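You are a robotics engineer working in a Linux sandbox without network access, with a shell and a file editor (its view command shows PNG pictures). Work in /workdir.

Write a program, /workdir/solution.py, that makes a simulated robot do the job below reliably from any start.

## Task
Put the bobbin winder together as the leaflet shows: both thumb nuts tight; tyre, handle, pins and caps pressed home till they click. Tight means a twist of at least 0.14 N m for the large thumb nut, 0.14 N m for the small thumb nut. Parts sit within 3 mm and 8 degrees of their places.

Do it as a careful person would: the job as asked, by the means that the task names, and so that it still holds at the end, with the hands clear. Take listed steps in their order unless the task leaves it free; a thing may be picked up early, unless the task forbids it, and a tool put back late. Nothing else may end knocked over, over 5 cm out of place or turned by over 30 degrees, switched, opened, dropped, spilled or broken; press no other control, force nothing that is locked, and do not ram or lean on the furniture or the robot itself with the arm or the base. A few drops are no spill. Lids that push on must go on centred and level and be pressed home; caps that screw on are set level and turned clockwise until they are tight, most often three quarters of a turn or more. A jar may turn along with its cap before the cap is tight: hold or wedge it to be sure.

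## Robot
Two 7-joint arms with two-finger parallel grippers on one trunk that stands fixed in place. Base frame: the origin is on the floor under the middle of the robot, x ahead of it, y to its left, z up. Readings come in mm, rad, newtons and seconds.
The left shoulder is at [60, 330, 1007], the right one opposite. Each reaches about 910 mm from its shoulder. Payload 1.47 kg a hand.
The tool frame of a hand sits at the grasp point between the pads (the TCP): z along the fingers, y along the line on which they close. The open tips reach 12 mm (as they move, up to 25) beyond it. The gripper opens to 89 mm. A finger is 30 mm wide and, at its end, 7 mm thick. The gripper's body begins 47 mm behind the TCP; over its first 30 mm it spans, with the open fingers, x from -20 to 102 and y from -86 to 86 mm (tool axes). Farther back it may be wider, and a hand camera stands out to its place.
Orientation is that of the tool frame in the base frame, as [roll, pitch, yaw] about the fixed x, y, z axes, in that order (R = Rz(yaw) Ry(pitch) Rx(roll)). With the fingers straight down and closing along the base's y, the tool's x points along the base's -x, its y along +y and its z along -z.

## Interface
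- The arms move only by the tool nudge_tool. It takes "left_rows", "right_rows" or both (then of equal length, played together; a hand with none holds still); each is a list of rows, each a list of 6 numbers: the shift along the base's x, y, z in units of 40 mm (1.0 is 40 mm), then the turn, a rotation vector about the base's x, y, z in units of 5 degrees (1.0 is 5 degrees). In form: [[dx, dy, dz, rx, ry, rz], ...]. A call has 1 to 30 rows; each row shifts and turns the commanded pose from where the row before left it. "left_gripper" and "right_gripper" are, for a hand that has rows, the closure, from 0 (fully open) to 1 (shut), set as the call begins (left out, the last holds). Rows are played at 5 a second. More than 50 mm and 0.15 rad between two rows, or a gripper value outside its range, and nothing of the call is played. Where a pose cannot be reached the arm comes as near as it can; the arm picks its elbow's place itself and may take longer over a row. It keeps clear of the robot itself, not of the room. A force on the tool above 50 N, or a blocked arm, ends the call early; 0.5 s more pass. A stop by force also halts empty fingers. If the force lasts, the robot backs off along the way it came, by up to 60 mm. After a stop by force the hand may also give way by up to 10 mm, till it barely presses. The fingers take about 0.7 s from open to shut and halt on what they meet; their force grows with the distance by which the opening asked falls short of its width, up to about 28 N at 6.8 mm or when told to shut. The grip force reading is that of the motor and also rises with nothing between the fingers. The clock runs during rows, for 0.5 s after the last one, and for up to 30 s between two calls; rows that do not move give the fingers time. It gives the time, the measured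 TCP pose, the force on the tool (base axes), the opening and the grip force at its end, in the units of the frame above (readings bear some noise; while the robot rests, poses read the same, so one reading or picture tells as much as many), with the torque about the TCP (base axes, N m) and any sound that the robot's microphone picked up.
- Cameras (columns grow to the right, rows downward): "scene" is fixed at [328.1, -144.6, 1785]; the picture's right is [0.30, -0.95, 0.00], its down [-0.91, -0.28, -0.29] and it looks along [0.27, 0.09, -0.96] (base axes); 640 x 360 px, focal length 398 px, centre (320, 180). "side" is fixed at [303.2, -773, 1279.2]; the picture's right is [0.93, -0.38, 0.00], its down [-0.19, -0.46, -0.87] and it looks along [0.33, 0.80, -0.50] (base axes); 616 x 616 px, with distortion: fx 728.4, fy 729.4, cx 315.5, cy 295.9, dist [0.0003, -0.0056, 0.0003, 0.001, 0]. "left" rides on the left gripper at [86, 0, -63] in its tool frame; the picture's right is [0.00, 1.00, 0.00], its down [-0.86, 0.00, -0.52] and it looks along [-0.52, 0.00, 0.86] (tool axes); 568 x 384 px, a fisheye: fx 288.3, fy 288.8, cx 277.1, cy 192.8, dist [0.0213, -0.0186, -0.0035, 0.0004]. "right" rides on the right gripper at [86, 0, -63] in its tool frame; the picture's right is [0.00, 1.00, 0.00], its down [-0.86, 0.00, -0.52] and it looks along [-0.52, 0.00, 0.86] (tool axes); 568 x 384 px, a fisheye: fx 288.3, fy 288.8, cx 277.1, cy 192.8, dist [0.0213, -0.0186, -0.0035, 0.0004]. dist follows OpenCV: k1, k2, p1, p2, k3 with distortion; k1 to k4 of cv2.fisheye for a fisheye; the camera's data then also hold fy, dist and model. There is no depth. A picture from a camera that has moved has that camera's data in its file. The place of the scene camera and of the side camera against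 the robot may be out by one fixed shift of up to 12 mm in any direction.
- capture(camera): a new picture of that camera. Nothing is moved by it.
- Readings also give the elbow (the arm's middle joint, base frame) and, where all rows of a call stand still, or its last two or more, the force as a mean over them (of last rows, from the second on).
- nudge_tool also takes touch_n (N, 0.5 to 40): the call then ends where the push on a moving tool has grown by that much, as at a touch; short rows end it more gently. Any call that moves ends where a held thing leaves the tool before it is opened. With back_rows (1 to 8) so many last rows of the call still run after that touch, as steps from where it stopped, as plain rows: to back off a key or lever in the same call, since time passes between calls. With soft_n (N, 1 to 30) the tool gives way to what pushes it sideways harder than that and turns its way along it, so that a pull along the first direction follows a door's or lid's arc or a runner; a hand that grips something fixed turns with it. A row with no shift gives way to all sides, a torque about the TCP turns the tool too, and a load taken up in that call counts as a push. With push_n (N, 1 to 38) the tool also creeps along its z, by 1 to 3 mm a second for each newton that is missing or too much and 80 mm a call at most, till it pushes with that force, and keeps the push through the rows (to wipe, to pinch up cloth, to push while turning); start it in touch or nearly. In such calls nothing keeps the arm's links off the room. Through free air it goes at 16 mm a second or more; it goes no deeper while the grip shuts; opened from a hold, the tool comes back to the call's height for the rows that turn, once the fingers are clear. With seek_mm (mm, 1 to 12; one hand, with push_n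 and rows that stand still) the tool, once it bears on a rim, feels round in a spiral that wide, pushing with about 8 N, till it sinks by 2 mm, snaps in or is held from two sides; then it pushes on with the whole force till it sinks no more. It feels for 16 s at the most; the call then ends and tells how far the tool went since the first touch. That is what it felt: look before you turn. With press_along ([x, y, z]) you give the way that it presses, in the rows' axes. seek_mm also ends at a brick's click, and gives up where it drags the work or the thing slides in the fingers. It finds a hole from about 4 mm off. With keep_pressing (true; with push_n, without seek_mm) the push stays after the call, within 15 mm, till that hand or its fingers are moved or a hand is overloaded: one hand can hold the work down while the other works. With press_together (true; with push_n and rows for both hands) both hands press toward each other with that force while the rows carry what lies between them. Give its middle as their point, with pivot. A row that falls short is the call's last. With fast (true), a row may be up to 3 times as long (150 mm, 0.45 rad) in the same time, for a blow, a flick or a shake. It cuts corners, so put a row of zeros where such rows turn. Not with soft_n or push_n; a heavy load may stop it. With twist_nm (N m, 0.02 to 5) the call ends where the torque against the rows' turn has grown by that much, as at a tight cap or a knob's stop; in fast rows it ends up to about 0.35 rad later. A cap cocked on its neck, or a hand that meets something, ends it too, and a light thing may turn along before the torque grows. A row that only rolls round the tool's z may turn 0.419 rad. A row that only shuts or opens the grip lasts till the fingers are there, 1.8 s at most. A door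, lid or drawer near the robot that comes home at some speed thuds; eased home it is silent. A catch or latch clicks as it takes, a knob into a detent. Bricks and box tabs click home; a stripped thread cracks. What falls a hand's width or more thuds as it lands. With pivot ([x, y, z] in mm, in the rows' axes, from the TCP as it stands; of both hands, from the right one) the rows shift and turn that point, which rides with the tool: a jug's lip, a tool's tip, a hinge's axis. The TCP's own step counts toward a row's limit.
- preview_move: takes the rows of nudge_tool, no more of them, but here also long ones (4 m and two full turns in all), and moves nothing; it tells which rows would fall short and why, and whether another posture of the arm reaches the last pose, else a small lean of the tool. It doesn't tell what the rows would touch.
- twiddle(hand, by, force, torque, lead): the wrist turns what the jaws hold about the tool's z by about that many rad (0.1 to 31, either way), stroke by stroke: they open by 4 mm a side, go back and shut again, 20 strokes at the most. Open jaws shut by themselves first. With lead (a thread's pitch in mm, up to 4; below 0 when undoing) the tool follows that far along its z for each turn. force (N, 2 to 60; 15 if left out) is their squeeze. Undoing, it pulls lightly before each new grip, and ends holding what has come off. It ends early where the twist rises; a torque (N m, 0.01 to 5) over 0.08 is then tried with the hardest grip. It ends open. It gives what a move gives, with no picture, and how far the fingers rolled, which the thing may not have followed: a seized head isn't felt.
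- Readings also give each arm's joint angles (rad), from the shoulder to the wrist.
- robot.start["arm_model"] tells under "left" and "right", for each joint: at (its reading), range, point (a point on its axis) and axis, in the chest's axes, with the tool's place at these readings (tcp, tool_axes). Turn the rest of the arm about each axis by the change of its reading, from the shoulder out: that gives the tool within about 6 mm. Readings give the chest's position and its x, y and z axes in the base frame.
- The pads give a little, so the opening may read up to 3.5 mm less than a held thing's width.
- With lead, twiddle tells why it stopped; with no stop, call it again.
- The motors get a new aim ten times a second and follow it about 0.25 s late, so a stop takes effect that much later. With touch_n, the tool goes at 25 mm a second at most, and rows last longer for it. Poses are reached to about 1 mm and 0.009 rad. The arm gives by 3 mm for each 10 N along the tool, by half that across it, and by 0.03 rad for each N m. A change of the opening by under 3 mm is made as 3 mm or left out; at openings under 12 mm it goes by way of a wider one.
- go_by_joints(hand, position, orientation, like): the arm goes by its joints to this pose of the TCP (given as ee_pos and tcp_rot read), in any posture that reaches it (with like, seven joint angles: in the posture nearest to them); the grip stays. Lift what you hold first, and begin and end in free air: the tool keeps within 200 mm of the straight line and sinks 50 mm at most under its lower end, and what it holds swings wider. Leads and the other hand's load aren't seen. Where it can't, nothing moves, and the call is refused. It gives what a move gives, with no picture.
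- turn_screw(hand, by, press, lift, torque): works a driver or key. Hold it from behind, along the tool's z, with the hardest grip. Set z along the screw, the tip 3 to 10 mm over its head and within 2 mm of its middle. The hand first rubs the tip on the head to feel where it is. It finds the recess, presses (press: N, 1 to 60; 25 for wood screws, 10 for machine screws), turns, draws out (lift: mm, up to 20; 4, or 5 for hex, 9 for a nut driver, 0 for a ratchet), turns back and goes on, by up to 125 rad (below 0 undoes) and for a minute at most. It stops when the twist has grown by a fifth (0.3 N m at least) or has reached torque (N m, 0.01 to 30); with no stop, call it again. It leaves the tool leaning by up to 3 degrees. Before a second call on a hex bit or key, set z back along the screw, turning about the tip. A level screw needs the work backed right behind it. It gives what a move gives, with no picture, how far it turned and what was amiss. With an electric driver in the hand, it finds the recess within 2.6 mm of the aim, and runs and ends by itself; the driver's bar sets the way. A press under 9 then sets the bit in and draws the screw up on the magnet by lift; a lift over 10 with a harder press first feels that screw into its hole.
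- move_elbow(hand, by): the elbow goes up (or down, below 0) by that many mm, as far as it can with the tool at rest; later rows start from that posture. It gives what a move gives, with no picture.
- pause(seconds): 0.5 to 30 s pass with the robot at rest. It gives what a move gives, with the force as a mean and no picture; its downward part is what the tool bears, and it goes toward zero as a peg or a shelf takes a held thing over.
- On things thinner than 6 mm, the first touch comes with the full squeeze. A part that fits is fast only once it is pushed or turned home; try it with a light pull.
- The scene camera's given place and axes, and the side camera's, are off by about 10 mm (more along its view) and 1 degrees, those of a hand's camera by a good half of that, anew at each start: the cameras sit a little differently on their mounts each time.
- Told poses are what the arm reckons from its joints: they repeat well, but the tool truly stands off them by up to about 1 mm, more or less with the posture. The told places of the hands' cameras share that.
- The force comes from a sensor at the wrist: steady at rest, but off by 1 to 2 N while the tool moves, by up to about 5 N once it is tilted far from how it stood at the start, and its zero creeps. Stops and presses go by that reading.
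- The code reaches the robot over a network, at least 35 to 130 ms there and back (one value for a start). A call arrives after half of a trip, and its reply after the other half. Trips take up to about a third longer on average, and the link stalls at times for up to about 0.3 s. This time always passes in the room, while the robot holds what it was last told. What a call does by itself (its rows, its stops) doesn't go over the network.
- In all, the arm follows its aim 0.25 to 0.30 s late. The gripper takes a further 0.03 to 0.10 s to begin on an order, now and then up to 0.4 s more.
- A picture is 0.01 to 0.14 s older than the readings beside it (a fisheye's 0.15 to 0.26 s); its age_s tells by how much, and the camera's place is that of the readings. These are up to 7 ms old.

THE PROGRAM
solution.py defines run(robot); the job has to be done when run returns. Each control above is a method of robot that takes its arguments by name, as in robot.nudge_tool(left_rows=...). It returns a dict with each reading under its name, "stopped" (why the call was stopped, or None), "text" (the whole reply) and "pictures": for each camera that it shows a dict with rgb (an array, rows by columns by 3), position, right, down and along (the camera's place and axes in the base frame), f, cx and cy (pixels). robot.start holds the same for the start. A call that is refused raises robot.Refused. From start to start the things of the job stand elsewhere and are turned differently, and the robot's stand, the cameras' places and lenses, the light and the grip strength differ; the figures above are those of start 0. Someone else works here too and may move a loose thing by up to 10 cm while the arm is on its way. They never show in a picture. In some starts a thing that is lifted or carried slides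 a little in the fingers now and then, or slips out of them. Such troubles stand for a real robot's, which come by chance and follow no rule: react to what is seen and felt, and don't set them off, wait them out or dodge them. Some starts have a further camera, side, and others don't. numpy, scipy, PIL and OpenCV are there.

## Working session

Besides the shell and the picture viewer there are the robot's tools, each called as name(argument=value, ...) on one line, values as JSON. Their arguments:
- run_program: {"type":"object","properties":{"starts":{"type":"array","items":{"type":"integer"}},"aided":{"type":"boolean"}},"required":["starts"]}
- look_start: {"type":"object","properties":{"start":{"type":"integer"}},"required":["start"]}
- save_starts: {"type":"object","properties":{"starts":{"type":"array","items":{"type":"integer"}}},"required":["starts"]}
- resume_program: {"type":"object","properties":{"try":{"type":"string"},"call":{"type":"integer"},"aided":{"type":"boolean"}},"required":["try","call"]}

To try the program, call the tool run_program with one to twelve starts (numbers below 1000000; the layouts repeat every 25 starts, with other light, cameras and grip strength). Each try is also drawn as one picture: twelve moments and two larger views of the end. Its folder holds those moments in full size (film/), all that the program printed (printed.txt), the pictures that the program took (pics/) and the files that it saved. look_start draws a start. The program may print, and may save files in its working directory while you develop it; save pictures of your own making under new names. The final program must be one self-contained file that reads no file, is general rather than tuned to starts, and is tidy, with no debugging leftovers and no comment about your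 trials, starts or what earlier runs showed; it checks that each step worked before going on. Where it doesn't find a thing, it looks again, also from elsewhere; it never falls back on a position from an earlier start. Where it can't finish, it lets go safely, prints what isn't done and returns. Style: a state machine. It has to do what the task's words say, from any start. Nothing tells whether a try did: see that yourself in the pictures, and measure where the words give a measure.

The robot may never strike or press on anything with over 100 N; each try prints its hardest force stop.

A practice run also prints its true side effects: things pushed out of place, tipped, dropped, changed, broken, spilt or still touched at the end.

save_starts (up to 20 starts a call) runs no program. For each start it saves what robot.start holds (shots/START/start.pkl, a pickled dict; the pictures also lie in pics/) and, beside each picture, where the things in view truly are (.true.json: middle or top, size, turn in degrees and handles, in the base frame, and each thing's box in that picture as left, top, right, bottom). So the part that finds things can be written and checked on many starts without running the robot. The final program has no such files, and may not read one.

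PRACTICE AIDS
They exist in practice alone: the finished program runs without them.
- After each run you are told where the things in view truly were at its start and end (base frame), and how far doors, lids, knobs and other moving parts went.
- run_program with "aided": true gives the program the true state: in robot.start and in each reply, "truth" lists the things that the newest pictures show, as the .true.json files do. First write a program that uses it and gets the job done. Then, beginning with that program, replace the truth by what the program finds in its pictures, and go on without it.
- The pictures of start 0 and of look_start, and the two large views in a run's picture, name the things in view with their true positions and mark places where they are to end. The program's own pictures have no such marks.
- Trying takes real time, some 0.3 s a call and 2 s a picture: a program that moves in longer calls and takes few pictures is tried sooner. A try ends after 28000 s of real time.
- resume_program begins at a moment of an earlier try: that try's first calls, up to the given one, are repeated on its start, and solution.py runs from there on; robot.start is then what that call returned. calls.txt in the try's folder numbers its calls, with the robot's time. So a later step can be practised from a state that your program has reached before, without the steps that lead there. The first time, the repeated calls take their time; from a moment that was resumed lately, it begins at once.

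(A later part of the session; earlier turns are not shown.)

```bash
cd /workdir && cat dev/probe2.py && cat dev/harness.py && cat dev/whole.py && cat /tmp/j.py; ls; ls -d */069* 
```

```text
import sys; sys.path.insert(0,'/workdir/dev')
from harness import *
T={}; last=[None]
do=Spy.do
def doing(s,name,a):
    r=do(s,name,a); t=r.get('truth') or []; t=t if isinstance(t,list) else sum(t.values(),[])
    for x in t:
        if isinstance(x,dict): T[x.get('name')]=x
    if s.job.room and s.job.room.part(FELT):
        now=[(T[n]['centre'],T[n]['yaw'],T[n].get('tilt')) for n in ('felt pad','spool pin') if n in T]
        if now!=last[0]: print('      T',s.n+1,name,now)
        last[0]=now
    return r
Spy.do=doing
def off(): return norm(np.array(T['felt pad']['centre'][:2])-T['spool pin']['centre'][:2])
fit0=Job.fit
def fit(self):
    arm,step=self.arm,self.step
    if step.kind is not SPOOL: return fit0(self)
    for reach in (1.5,2.8,4.0):
        zero=self.line_up()
        if self.thread_on(zero,reach): break
    arm.glide(self.poised(self.foot_height()),pace=0.5)
    arm.descend(self.poised(step.seat+6,False),4,0)
    rng=np.random.default_rng(int(arm.pose.p[0]*100))
    def check(what):
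        if off()>3.5: print('EVENT',what); raise SystemExit
    home=self.poised(step.seat+6)
    for r in (1.5,2.2,3,4):
        for yaw in range(0,360,30):
            print('TRIAL 0 side',r,yaw)
            arm.glide(home.shifted(r*level(yaw)),pace=5); arm.rest(); print('  load',norm((arm.force-zero)[:2])); check(('side',r,yaw))
    for i in range(30):
        print('TRIAL',i+1,'stroke')
        arm.glide(self.poised(step.seat+3),pace=5)
        arm.descend(self.poised(step.seat-2,False),3,12)
        t=rng.uniform(-20,20); pv=(arm.load().foot-arm.pose.p).tolist()
        arm.shift(np.r_[rng.normal(0,1,2),0],[0,0,t],pivot=pv); check(('twist',i))
        arm.shift(UP*10,[0,0,-t],pivot=(arm.load().foot-arm.pose.p).tolist())
        arm.glide(self.poised(74),pace=8); arm.call('pause',seconds=2); check(('up',i))
        arm.descend(self.poised(step.seat+6).shifted(np.r_[rng.normal(0,1.3,2),0]),4,0.01); print('  load',norm((arm.force-zero)[:2])); check(('down',i))
    print('NO EVENT'); raise SystemExit
Job.fit=fit; Job.will_be_shut_in=lambda s,b:False
def edit(job,state): job.steps.sort(key=lambda s:s.kind not in (SPOOL_PIN,FELT,SPOOL))
def run(robot): play(robot,edit=edit,until=lambda job,s: job.count['setbacks']>3)
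import sys,os,glob,pickle,time,traceback; sys.path[:0]=['/workdir/src','/workdir/dev']
import s10_geom, s80_job
from s80_job import *
from draw import overlay
from mont import mont
np.set_printoptions(precision=2,suppress=True,linewidth=250,legacy='1.25')
SINGLE={('k',k.name):k for k in KINDS}; SINGLE.update({('s',k.name):k.shape for k in KINDS}); SINGLE.update({('t',i):s for i,s in enumerate(LEAFLET)})
SINGLE.update({('f',i):s for i,s in enumerate([*FIXTURES.values(),PEG,SOCKET,BOSS])})
IDS={id(v):k for k,v in SINGLE.items()}
class Pk(pickle.Pickler):
    def persistent_id(s,o):
        if id(o) in IDS: return IDS[id(o)]
        if isinstance(o,Spy): return ('robot',0)
    def reducer_override(s,o):
        if isinstance(o,View): d=dict(vars(o)); d['rgb']=None; d['mask']=None; return (revive,(d,))
        return NotImplemented
def revive(d):
    v=View.__new__(View); v.__dict__.update(d); f=glob.glob(WHERE[0]+'/../'+v.file+'.png'); v.rgb=cv2.imread(f[0])[...,::-1].copy() if f else None; return v
WHERE=['.']
def dump(o,f): Pk(open(f,'wb')).dump(o)
def load(f,robot=None):
    WHERE[0]=os.path.dirname(os.path.abspath(f))
    u=pickle.Unpickler(open(f,'rb')); u.persistent_load=lambda k:robot if k[0]=='robot' else SINGLE[k]; return u.load()
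def rundir(run,k=None): return glob.glob('/workdir/runs/%03d_start%s/'%(int(run),'*' if k is None else k))[0]
def st_repr(st):
    z=st.pose.rot[:,2]; return '[%s l%.0f to%.0f y%.0f %s o%.0f c%.1f]'%(st.arm.side[0],angle(z,-UP),wrap(heading(z)-st.arm.joints.azimuth(st.pose.p)),np.degrees(np.arcsin(st.pose.rot[2,1])),'top' if st.pose.rot[2,0]>=0 else 'low',st.opening,st.cost)
Stance.__repr__=st_repr
class Spy:
    def __init__(s,robot,n=0): s.robot=robot; s.start=robot.start; s.Refused=robot.Refused; s.n=n; s.job=None; s.clock=0; s.truth={}
    def do(s,name,a):
        try: return getattr(s.robot,name)(**a)
        except s.Refused as e: print('    REFUSED',name,e); raise
    def __getattr__(s,name):
        def call(**a):
            r=s.do(name,a); s.n+=1; s.clock=r.get('clock',s.clock)
            ex=' '.join(l for l in r['text'].split('\n') if l and not l.startswith(('left_','right_','clock','chest','left joints','right joints')))
            ex=re.sub(r"stops so far: \d+(, the hardest at \d+ N)? ?","",ex); ex=ex.replace('the force on the tool changed by as much as was asked','TOUCH').split('; the commanded')[0][:200]
            if name=='nudge_tool':
                h='left' if 'left_rows' in a else 'right'; opts={k:v for k,v in a.items() if k in('touch_n','push_n','twist_nm')}
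                if opts or ex or a.get(h+'_gripper')==1 or abs(r[h+'_wrist_force'][2])>4.5:
                    arm=[x for x in s.job.arms if x.side==h][0]; P=Pose(np.array(r[h+'_ee_pos'])+arm.offset,Rotation.from_euler('xyz',r[h+'_tcp_rot']).as_matrix())
                    w=s.job.room.base.into(arm.held.moved(P).foot if arm.held else P.p) if s.job.room else P.p
                    print('    #%d'%s.n,'foot' if arm.held else 'tcp',w.round(1),'F',np.round(r[h+'_wrist_force'],1),'w',r[h+'_gripper_width'],opts or '',ex)
            elif ex and name!='capture': print('    #%d'%s.n,name,ex)
            return r
        return call
def play(robot,frm=None,call=None,until=None,edit=None):
    sys.stdout=open('out.txt','w',1); spy=Spy(robot,call or 0); ims=[]; t0=time.process_time(); os.makedirs('ck',exist_ok=True)
    if frm is None: job,state=Job(spy),State.CALIBRATE
    else:
        job,state=load(sorted(glob.glob(rundir(*frm)+'ck/%04d_*.pkl'%call))[0],spy)
        for a in job.arms: a.read(robot.start); vars(a).setdefault("lost",None)
    spy.job=job
    look=Arm.look
    os.makedirs('v',exist_ok=True)
    def looking(a): v=look(a); v.file='v/%04d'%spy.n; cv2.imwrite(v.file+'.png',v.rgb[...,::-1]); return v
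    Arm.look=looking
    def show_(patch,shape,fit,text,extra=''):
        ims.append(overlay(patch,[(shape,fit)],170,'%d %s %s\n%s'%(spy.n,text,'%.2f'%fit.match if hasattr(fit,'match') else '',extra))); mont(ims,10,'fits.png')
    def state_(job,state):
        print('%s #%d %s t=%.0f cpu=%.0f'%(state.name,spy.n,job.steps[0].kind.name if job.steps else '',spy.clock,time.process_time()-t0))
        if not glob.glob('ck/%04d_*'%spy.n): dump((job,state),'ck/%04d_%s.pkl'%(spy.n,state.name))
        if until and until(job,state): raise SystemExit
    def error_(e):
        if not isinstance(e,Setback): traceback.print_exc(file=sys.stdout); raise SystemExit
    def fs(f): return ' '.join('%s:%.0f'%(k.name.replace(' ','_'),s.score) for k,s in f.sightings.items())
    def survey_(job,views):
        dump((job.room,views),'ck/survey_%04d.pkl'%spy.n)
        for f in job.finds:
            if f.kind or f.best.score>12: print('   find',f.kind and f.kind.name,f.body.centre.round(),'tilt %.0f'%angle(f.body.axis,UP),fs(f))
    def inspect_(job,old,new,views):
        dump((job.room,old,views,job.steps),'ck/inspect_%04d.pkl'%spy.n)
        if new:
            s=new.sightings.get(old.body.kind,new.best); b=s.body; print('   seen',b.kind.name,b.centre.round(1),'moved',(b.centre-old.body.centre).round(1),'tilt %.0f hd %.0f m %.2f c %.2f'%(angle(b.axis,UP),heading(b.axis),s.match,s.colour),fs(new))
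        else: b=old.body; print('   nothing at',b.kind.name,b.centre.round())
        for v in views: show_(Patch(v,b.centre,b.shape.size+10),b.shape,b,'insp',b.kind.name)
    def verify_(job,seat,seen,views):
        dump((job.room,job.step,seat,views),'ck/verify_%04d.pkl'%spy.n)
        for v in views: show_(Patch(v,seat.centre,seat.shape.size+10),seat.shape,seen.body,'ver %.2f'%seen.match,seat.kind.name)
    HOOKS.update(log=print,show=show_,state=state_,error=error_,survey=survey_,inspect=inspect_,verify=verify_)
    if edit: state=edit(job,state) or state
    try: job.run(state)
    except SystemExit: pass
    print('END t=%.0f cpu=%.0f'%(spy.clock,time.process_time()-t0))
import sys; sys.path.insert(0,'/workdir/dev')
from harness import play
def run(robot): play(robot)
import glob,re,ast,numpy as np,collections
for f in sorted(glob.glob('/workdir/runs/069_start*/out.txt')):
    t=open(f).read().split('\n'); last=None; big=[]; trial=-1; F=[]; pj=[]
    for l in t:
        if l.startswith('TRIAL'): trial=int(l.split()[1])
        m=re.match(r'\s+T (\d+) (\w+) (.*)',l)
        if m:
            v=ast.literal_eval(m[3])
            if last and len(v)==2:
                dy=(v[0][1]-last[0][1]+180)%360-180; dp=(v[1][1]-last[1][1]+180)%360-180
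                if abs(dy)>=4: big.append((trial,int(m[1]),int(dy)))
                if abs(dp)>=4: pj.append((trial,int(dp)))
            if len(v)==2: last=v
        m=re.search(r'F \[(.*?)\]',l)
        if m and trial>=0: F.append([float(x) for x in m[1].split()])
    F=np.array(F).reshape(-1,3)
    print(f.split('/')[-2],trial,'side sd',F[:,:2].std(0).round(1) if len(F) else '', len(big),big[:8],'pin',pj[:4])
dev
pics
runs
shots
solution.py
src
start0
runs/069_start138
runs/069_start28
runs/069_start64
runs/069_start90
```

```bash
cd /workdir && python /tmp/j.py; for s in 138 64; do echo == $s; awk '/^FIT.*felt/{f=1} f{print} /TRIAL 0 side 1.5 120/{exit}' runs/069_start$s/out.txt | cut -c1-200 | grep -v "find " | head -90; done
```

```text
069_start138 30 side sd [1.5 1. ] 6 [(0, 361, -53), (10, 516, 11), (14, 547, -7), (14, 548, -10), (22, 608, -4), (30, 674, -6)] pin [(10, 12), (14, -8), (14, -12)]
069_start28 30 side sd [2.4 1. ] 2 [(25, 643, -4), (28, 667, 5)] pin []
069_start64 30 side sd [1.  1.9] 2 [(0, 415, 20), (19, 637, -4)] pin []
069_start90 30 side sd [2.4 1. ] 0 [] pin []
== 138
FIT #289 felt pad t=384 cpu=60
   carried 11 lift 26 off 0.3 dq [-0.04 -0.03  0.07 -0.02 -0.06  0.03  0.02] None
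   base 73 [737.2   40.8  756.06] 0.04
   held [-0.07  0.23 -0.16] 0.4 m 0.51 slid [-1.74  0.65 -2.51] 0.9 m 0.53
    #297 foot [30.9 88.  74.9] F [-0.1  0.5 -0.1] w 33.6 {'touch_n': 4} 
    #299 foot [30.2 91.7 28.3] F [0.  0.4 0.1] w 33.6 {'touch_n': 6} 
    #300 foot [30.5 91.5 21.4] F [-1.2  0.9  3.3] w 33.6 {'touch_n': 4} 
      T 301 nudge_tool [([767.0, 132.0, 780.0], -97.0, 1), ([767.0, 132.0, 796.0], 90.0, 1)]
VERIFY #302 felt pad t=404 cpu=61
    #304 tcp [ 26.7  92.4 134.8] F [ 0.1  0.5 -0.2] w 0.0  
   base 52 [737.22  40.64 756.06] 0.05
   on post [(-0.1, 1, 0.43, 0.63), (-0.1, 1, 0.43, 0.63)]
   tip [ 1.25 -0.4  -0.03] 0.43
Fitted: felt pad
INSPECT #314 cotton spool t=415 cpu=62
   seen cotton spool [771.8 315.4 769.6] moved [-0.1  0.  -0.1] tilt 0 hd 68 m 0.58 c 0.70 cotton_spool:71 spacer:5
PLAN #323 cotton spool t=424 cpu=63
PICK #323 cotton spool t=424 cpu=63
  carry 0.3 grip 0.1 [l l10 to9 y0 top o36 c0.1] [l l10 to1 y0 top o36 c0.1]
   hover [ 0.1   0.23 -0.04] 0.50 50
    #330 tcp [ 28.2 273.7  45.9] F [ 0.   0.7 -0.1] w 36.0 {'touch_n': 6} 
    #331 tcp [ 28.3 274.3  40.4] F [-0.1  0.8  0. ] w 36.0 {'touch_n': 4} 
    #332 tcp [ 28.3 274.3  40.4] F [0.  0.7 0.1] w 27.6  
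FIT #333 cotton spool t=438 cpu=63
   carried 13 lift 21 off 0.4 dq [-0.06  0.    0.11 -0.06 -0.1   0.06  0.04] None
   base 74 [737.22  40.63 756.06] 0.04
   held [ 0.42 -0.42 -0.18] 0.3 m 0.56 slid [-0.03 -0.37 -1.02] 0.5 m 0.56
    #341 foot [31.5 91.2 74.9] F [ 0.2  0.5 -0.3] w 27.6 {'touch_n': 4} 
      T 342 nudge_tool [([767.0, 132.0, 780.0], -97.0, 0), ([767.0, 132.0, 796.0], 90.0, 0)]
      T 343 nudge_tool [([767.0, 132.0, 780.0], -97.0, 0), ([767.0, 133.0, 796.0], 90.0, 0)]
    #343 foot [30.1 92.3 31.3] F [ 0.3  0.5 -0.3] w 27.6 {'touch_n': 6} 
      T 344 nudge_tool [([768.0, 132.0, 780.0], -97.0, 0), ([767.0, 132.0, 796.0], 90.0, 0)]
    #344 foot [30.4 91.4 32.4] F [ 0.1  0.7 -0.1] w 27.6 {'touch_n': 4} 
TRIAL 0 side 1.5 0
      T 345 nudge_tool [([767.0, 132.0, 780.0], -97.0, 1), ([767.0, 132.0, 796.0], 90.0, 1)]
  load 2.33452350598575
TRIAL 0 side 1.5 30
      T 347 nudge_tool [([767.0, 132.0, 780.0], -97.0, 1), ([767.0, 133.0, 796.0], 90.0, 1)]
  load 2.6570660511172846
TRIAL 0 side 1.5 60
      T 349 nudge_tool [([767.0, 133.0, 780.0], -97.0, 1), ([767.0, 133.0, 796.0], 90.0, 1)]
  load 2.473863375370596
TRIAL 0 side 1.5 90
  load 3.2140317359976396
TRIAL 0 side 1.5 120
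== 64
FIT #339 felt pad t=449 cpu=56
   carried 11 lift 27 off 0.8 dq [-0.05 -0.01  0.09 -0.04 -0.08  0.06  0.03] None
   base 80 [736.89  90.23 756.95] -0.2
   held [-0.49 -0.6  -0.12] 0.3 m 0.48 slid [-1.5  -0.33 -1.47] 0.6 m 0.50
    #347 foot [29.8 92.1 74.3] F [-0.5 -0.4  0.4] w 34.1 {'touch_n': 4} 
    #349 foot [30.1 92.1 27.2] F [-0.2 -0.3  0.4] w 34.1 {'touch_n': 6} 
    #350 foot [30.1 91.7 21.2] F [-0.8  0.2  2.5] w 34.1 {'touch_n': 4} 
      T 351 nudge_tool [([767.0, 182.0, 780.0], -105.0, 1), ([767.0, 182.0, 795.0], 179.0, 1)]
VERIFY #352 felt pad t=469 cpu=57
    #354 tcp [ 27.8  92.6 134.9] F [-0.4 -0.3  0.5] w 0.0  
   base 53 [736.98  90.44 756.95] -0.16
   on post [(-0.3, 1, 0.51, 0.62), (-0.3, 1, 0.51, 0.62)]
   tip [0.73 0.39 0.08] 0.48
Fitted: felt pad
INSPECT #364 cotton spool t=481 cpu=58
   seen cotton spool [771.7 365.  770.6] moved [-0.1 -0.   0.4] tilt 0 hd -98 m 0.63 c 0.70 cotton_spool:84
PLAN #373 cotton spool t=492 cpu=59
PICK #373 cotton spool t=492 cpu=60
  carry 0.2 grip 0.0 [l l10 to-10 y-0 top o36 c0.1] [l l10 to-3 y0 top o36 c0.1]
   hover [0.41 0.32 0.1 ] 0.56 65
    #380 tcp [ 32.  275.5  47.1] F [-0.6  0.   0.9] w 36.0 {'touch_n': 6} 
    #381 tcp [ 31.9 275.7  41.1] F [-0.5  0.   0.9] w 36.0 {'touch_n': 4} 
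    #382 tcp [ 32.7 275.3  41.4] F [-0.3  0.2  0.7] w 27.6  
FIT #383 cotton spool t=507 cpu=60
   carried 13 lift 21 off 1.0 dq [-0.04 -0.01  0.06 -0.04 -0.05  0.05  0.02] None
   base 80 [736.65  90.24 756.95] -0.22
   held [-0.29 -0.59 -0.2 ] 0.6 m 0.61 slid [-0.42 -0.57 -0.41] 0.6 m 0.61
    #391 foot [30.3 92.6 74.2] F [-0.3 -0.3  0.5] w 27.6 {'touch_n': 4} 
    #393 foot [30.1 92.5 32. ] F [-0.3 -0.1  0.8] w 27.6 {'touch_n': 6} 
    #394 foot [30.4 92.3 32. ] F [-0.2 -0.3  0.3] w 27.6 {'touch_n': 4} 
TRIAL 0 side 1.5 0
  load 3.026549190084311
TRIAL 0 side 1.5 30
  load 2.1931712199461306
TRIAL 0 side 1.5 60
  load 3.448187929913334
TRIAL 0 side 1.5 90
  load 3.22490309931942
TRIAL 0 side 1.5 120
```

```bash
cd /workdir && cat dev/feltscan.py; ls runs | tail -30; for d in runs/067* runs/068*; do echo $d; cat $d/printed.txt | cut -c1-220 | head -40; done
```

```text
import sys; sys.path.insert(0,'/workdir/dev')
from harness import *
for d in sorted(glob.glob('/workdir/runs/0*_start*/')):
    if not os.path.exists(d+'out.txt'): continue
    txt=open(d+'out.txt').read(); out=[]
    vs=sorted(glob.glob(d+'ck/verify_*.pkl'))
    for name in ('felt pad','cotton spool','spool cap'):
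        m=re.findall(r'VERIFY #(\d+) %s t=(\d+)'%name,txt)
        if not m: continue
        n,t=map(int,m[-1]); f=next((f for f in vs if int(f[-8:-4])>n),None)
        try:
            room,step,seat,views=load(f); felt=room.part(FELT)
            if name=='felt pad':
                patches=[Patch(v,felt.centre,felt.shape.size+10) for v in views]
                fit=refine(felt.shape,patches,Fit(felt.centre,UP),spread=(2,2,0.3),lean=1); s=fit.centre-felt.centre
            else: s=find_felt(felt,room.part(SPOOL),views)
            out.append('t%d %.1f'%(t,norm(s[:2])))
        except Exception as e: out.append('t%d ?'%t)
    if out: print(d.split('/')[-2],' | '.join(out))
065_start123
065_start124
065_start125
065_start126
065_start127
065_start128
065_start129
065_start130
065_start131
065_start135
065_start137
065_start143
066_start132
066_start133
066_start134
066_start136
066_start138
066_start139
066_start140
066_start141
066_start142
066_start144
066_start145
066_start147
067_start138
068_start138
069_start138
069_start28
069_start64
069_start90
runs/067_start138
[760.5 133.1 837.2] F [ 2.4  1.3 -1.1] w 27.6 
[787.1 137.1 895.4] F [-5.2 -6.2 -4.3] w 32.4 heard: thud stops so far: 1, the hardest at 640 N stopped in row 1 (left hand): the force on the tool passed its limit at 640 N (the reading
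[ 817.2  156.2 1018.2] F [ 0.1  0.5 -0.6] w 35.5 left hand out of reach, approached as far as the arm can: row 1 (row 1: the arm is stretched; short by 0.0 mm and 0.052 rad) heard: thud, th
[ 811.   148.8 1026.3] F [ 0.6  0.7 -0.1] w 35.5 stops so far: 1, the hardest at 640 N
runs/068_start138
1973.7 [760.5, 133.1, 837.2] F [2.4, 1.3, -1.1] w 27.6 felt pad [767.0, 132.0, 780.0] -98.0 1 [778.0, 782.0] | cotton spool [766.0, 132.0, 810.0] -113.0 1 [788.0, 831.0] | spool pin [766.0, 132.0, 795.0] 90.0 1 [756.0, 8
[-0.03, 0.0, -0.03] [-3.126, -0.169, -0.265] None
None None F None w None felt pad [768.0, 131.0, 781.0] -128.0 1 [779.0, 783.0] | cotton spool [766.0, 132.0, 810.0] -113.0 1 [788.0, 831.0] | spool pin [766.0, 132.0, 795.0] 90.0 1 [756.0, 835.0] | spool cap [677.0, 315.
None None F None w None felt pad [771.0, 133.0, 781.0] -57.0 5 [777.0, 785.0] | cotton spool [766.0, 132.0, 810.0] -113.0 1 [788.0, 831.0] | spool pin [766.0, 132.0, 795.0] 90.0 1 [756.0, 835.0] | spool cap [677.0, 315.0
None None F None w None felt pad [771.0, 134.0, 781.0] -55.0 6 [776.0, 785.0] | cotton spool [766.0, 131.0, 810.0] -113.0 1 [788.0, 831.0] | spool pin [766.0, 132.0, 795.0] 90.0 1 [756.0, 835.0] | spool cap [677.0, 315.0
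None None F None w None felt pad [771.0, 133.0, 785.0] -57.0 6 [781.0, 789.0] | cotton spool [766.0, 131.0, 810.0] -113.0 1 [788.0, 831.0] | spool pin [766.0, 132.0, 795.0] 90.0 1 [756.0, 835.0] | spool cap [677.0, 315.0
None None F None w None felt pad [1270.0, -784.0, 652.0] 149.0 30 [642.0, 662.0] | cotton spool [763.0, 206.0, 774.0] -137.0 138 [745.0, 802.0] | spool pin [769.0, 134.0, 797.0] 99.0 4 [757.0, 837.0] | spool cap [677.0, 
None None F None w None felt pad [1267.0, -765.0, 384.0] -60.0 80 [363.0, 404.0] | cotton spool [756.0, 224.0, 762.0] -161.0 92 [743.0, 782.0] | spool pin [769.0, 134.0, 797.0] 99.0 4 [757.0, 837.0] | spool cap [677.0, 3
None None F None w None felt pad [1266.0, -751.0, 170.0] -130.0 68 [148.0, 192.0] | cotton spool [755.0, 225.0, 761.0] -161.0 90 [742.0, 780.0] | spool pin [769.0, 134.0, 797.0] 99.0 4 [757.0, 837.0] | spool cap [677.0, 
None None F None w None felt pad [1271.0, -786.0, 21.0] -76.0 89 [-2.0, 44.0] | cotton spool [755.0, 225.0, 761.0] -161.0 90 [742.0, 780.0] | spool pin [769.0, 134.0, 797.0] 99.0 4 [757.0, 837.0] | spool cap [677.0, 315.
None None F None w None felt pad [1270.0, -832.0, 21.0] 92.0 77 [-1.0, 44.0] | cotton spool [755.0, 225.0, 761.0] -161.0 90 [742.0, 780.0] | spool pin [769.0, 134.0, 797.0] 99.0 4 [757.0, 837.0] | spool cap [677.0, 315.0
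None None F None w None felt pad [1263.0, -832.0, 17.0] 125.0 95 [-6.0, 40.0] | cotton spool [755.0, 225.0, 761.0] -161.0 90 [742.0, 780.0] | spool pin [769.0, 134.0, 797.0] 99.0 4 [757.0, 837.0] | spool cap [677.0, 315.
None None F None w None felt pad [1261.0, -834.0, 17.0] 145.0 103 [-5.0, 39.0] | cotton spool [755.0, 225.0, 761.0] -161.0 90 [742.0, 780.0] | spool pin [769.0, 134.0, 797.0] 99.0 4 [757.0, 837.0] | spool cap [677.0, 315
None None F None w None felt pad [1261.0, -834.0, 17.0] 146.0 104 [-5.0, 39.0] | cotton spool [755.0, 225.0, 761.0] -161.0 90 [742.0, 780.0] | spool pin [769.0, 134.0, 797.0] 99.0 4 [757.0, 837.0] | spool cap [677.0, 315
None None F None w None felt pad [1261.0, -834.0, 17.0] 146.0 104 [-5.0, 39.0] | cotton spool [755.0, 225.0, 761.0] -161.0 90 [742.0, 780.0] | spool pin [769.0, 134.0, 797.0] 99.0 4 [757.0, 837.0] | spool cap [677.0, 315
None None F None w None felt pad [1261.0, -834.0, 17.0] 146.0 104 [-5.0, 39.0] | cotton spool [755.0, 225.0, 761.0] -161.0 90 [742.0, 780.0] | spool pin [769.0, 134.0, 797.0] 99.0 4 [757.0, 837.0] | spool cap [677.0, 315
None None F None w None felt pad [1261.0, -834.0, 17.0] 146.0 104 [-5.0, 39.0] | cotton spool [755.0, 225.0, 761.0] -161.0 90 [742.0, 780.0] | spool pin [769.0, 134.0, 797.0] 99.0 4 [757.0, 837.0] | spool cap [677.0, 315
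None None F None w None felt pad [1261.0, -834.0, 17.0] 146.0 104 [-5.0, 39.0] | cotton spool [755.0, 225.0, 761.0] -161.0 90 [742.0, 780.0] | spool pin [769.0, 134.0, 797.0] 99.0 4 [757.0, 837.0] | spool cap [677.0, 315
```

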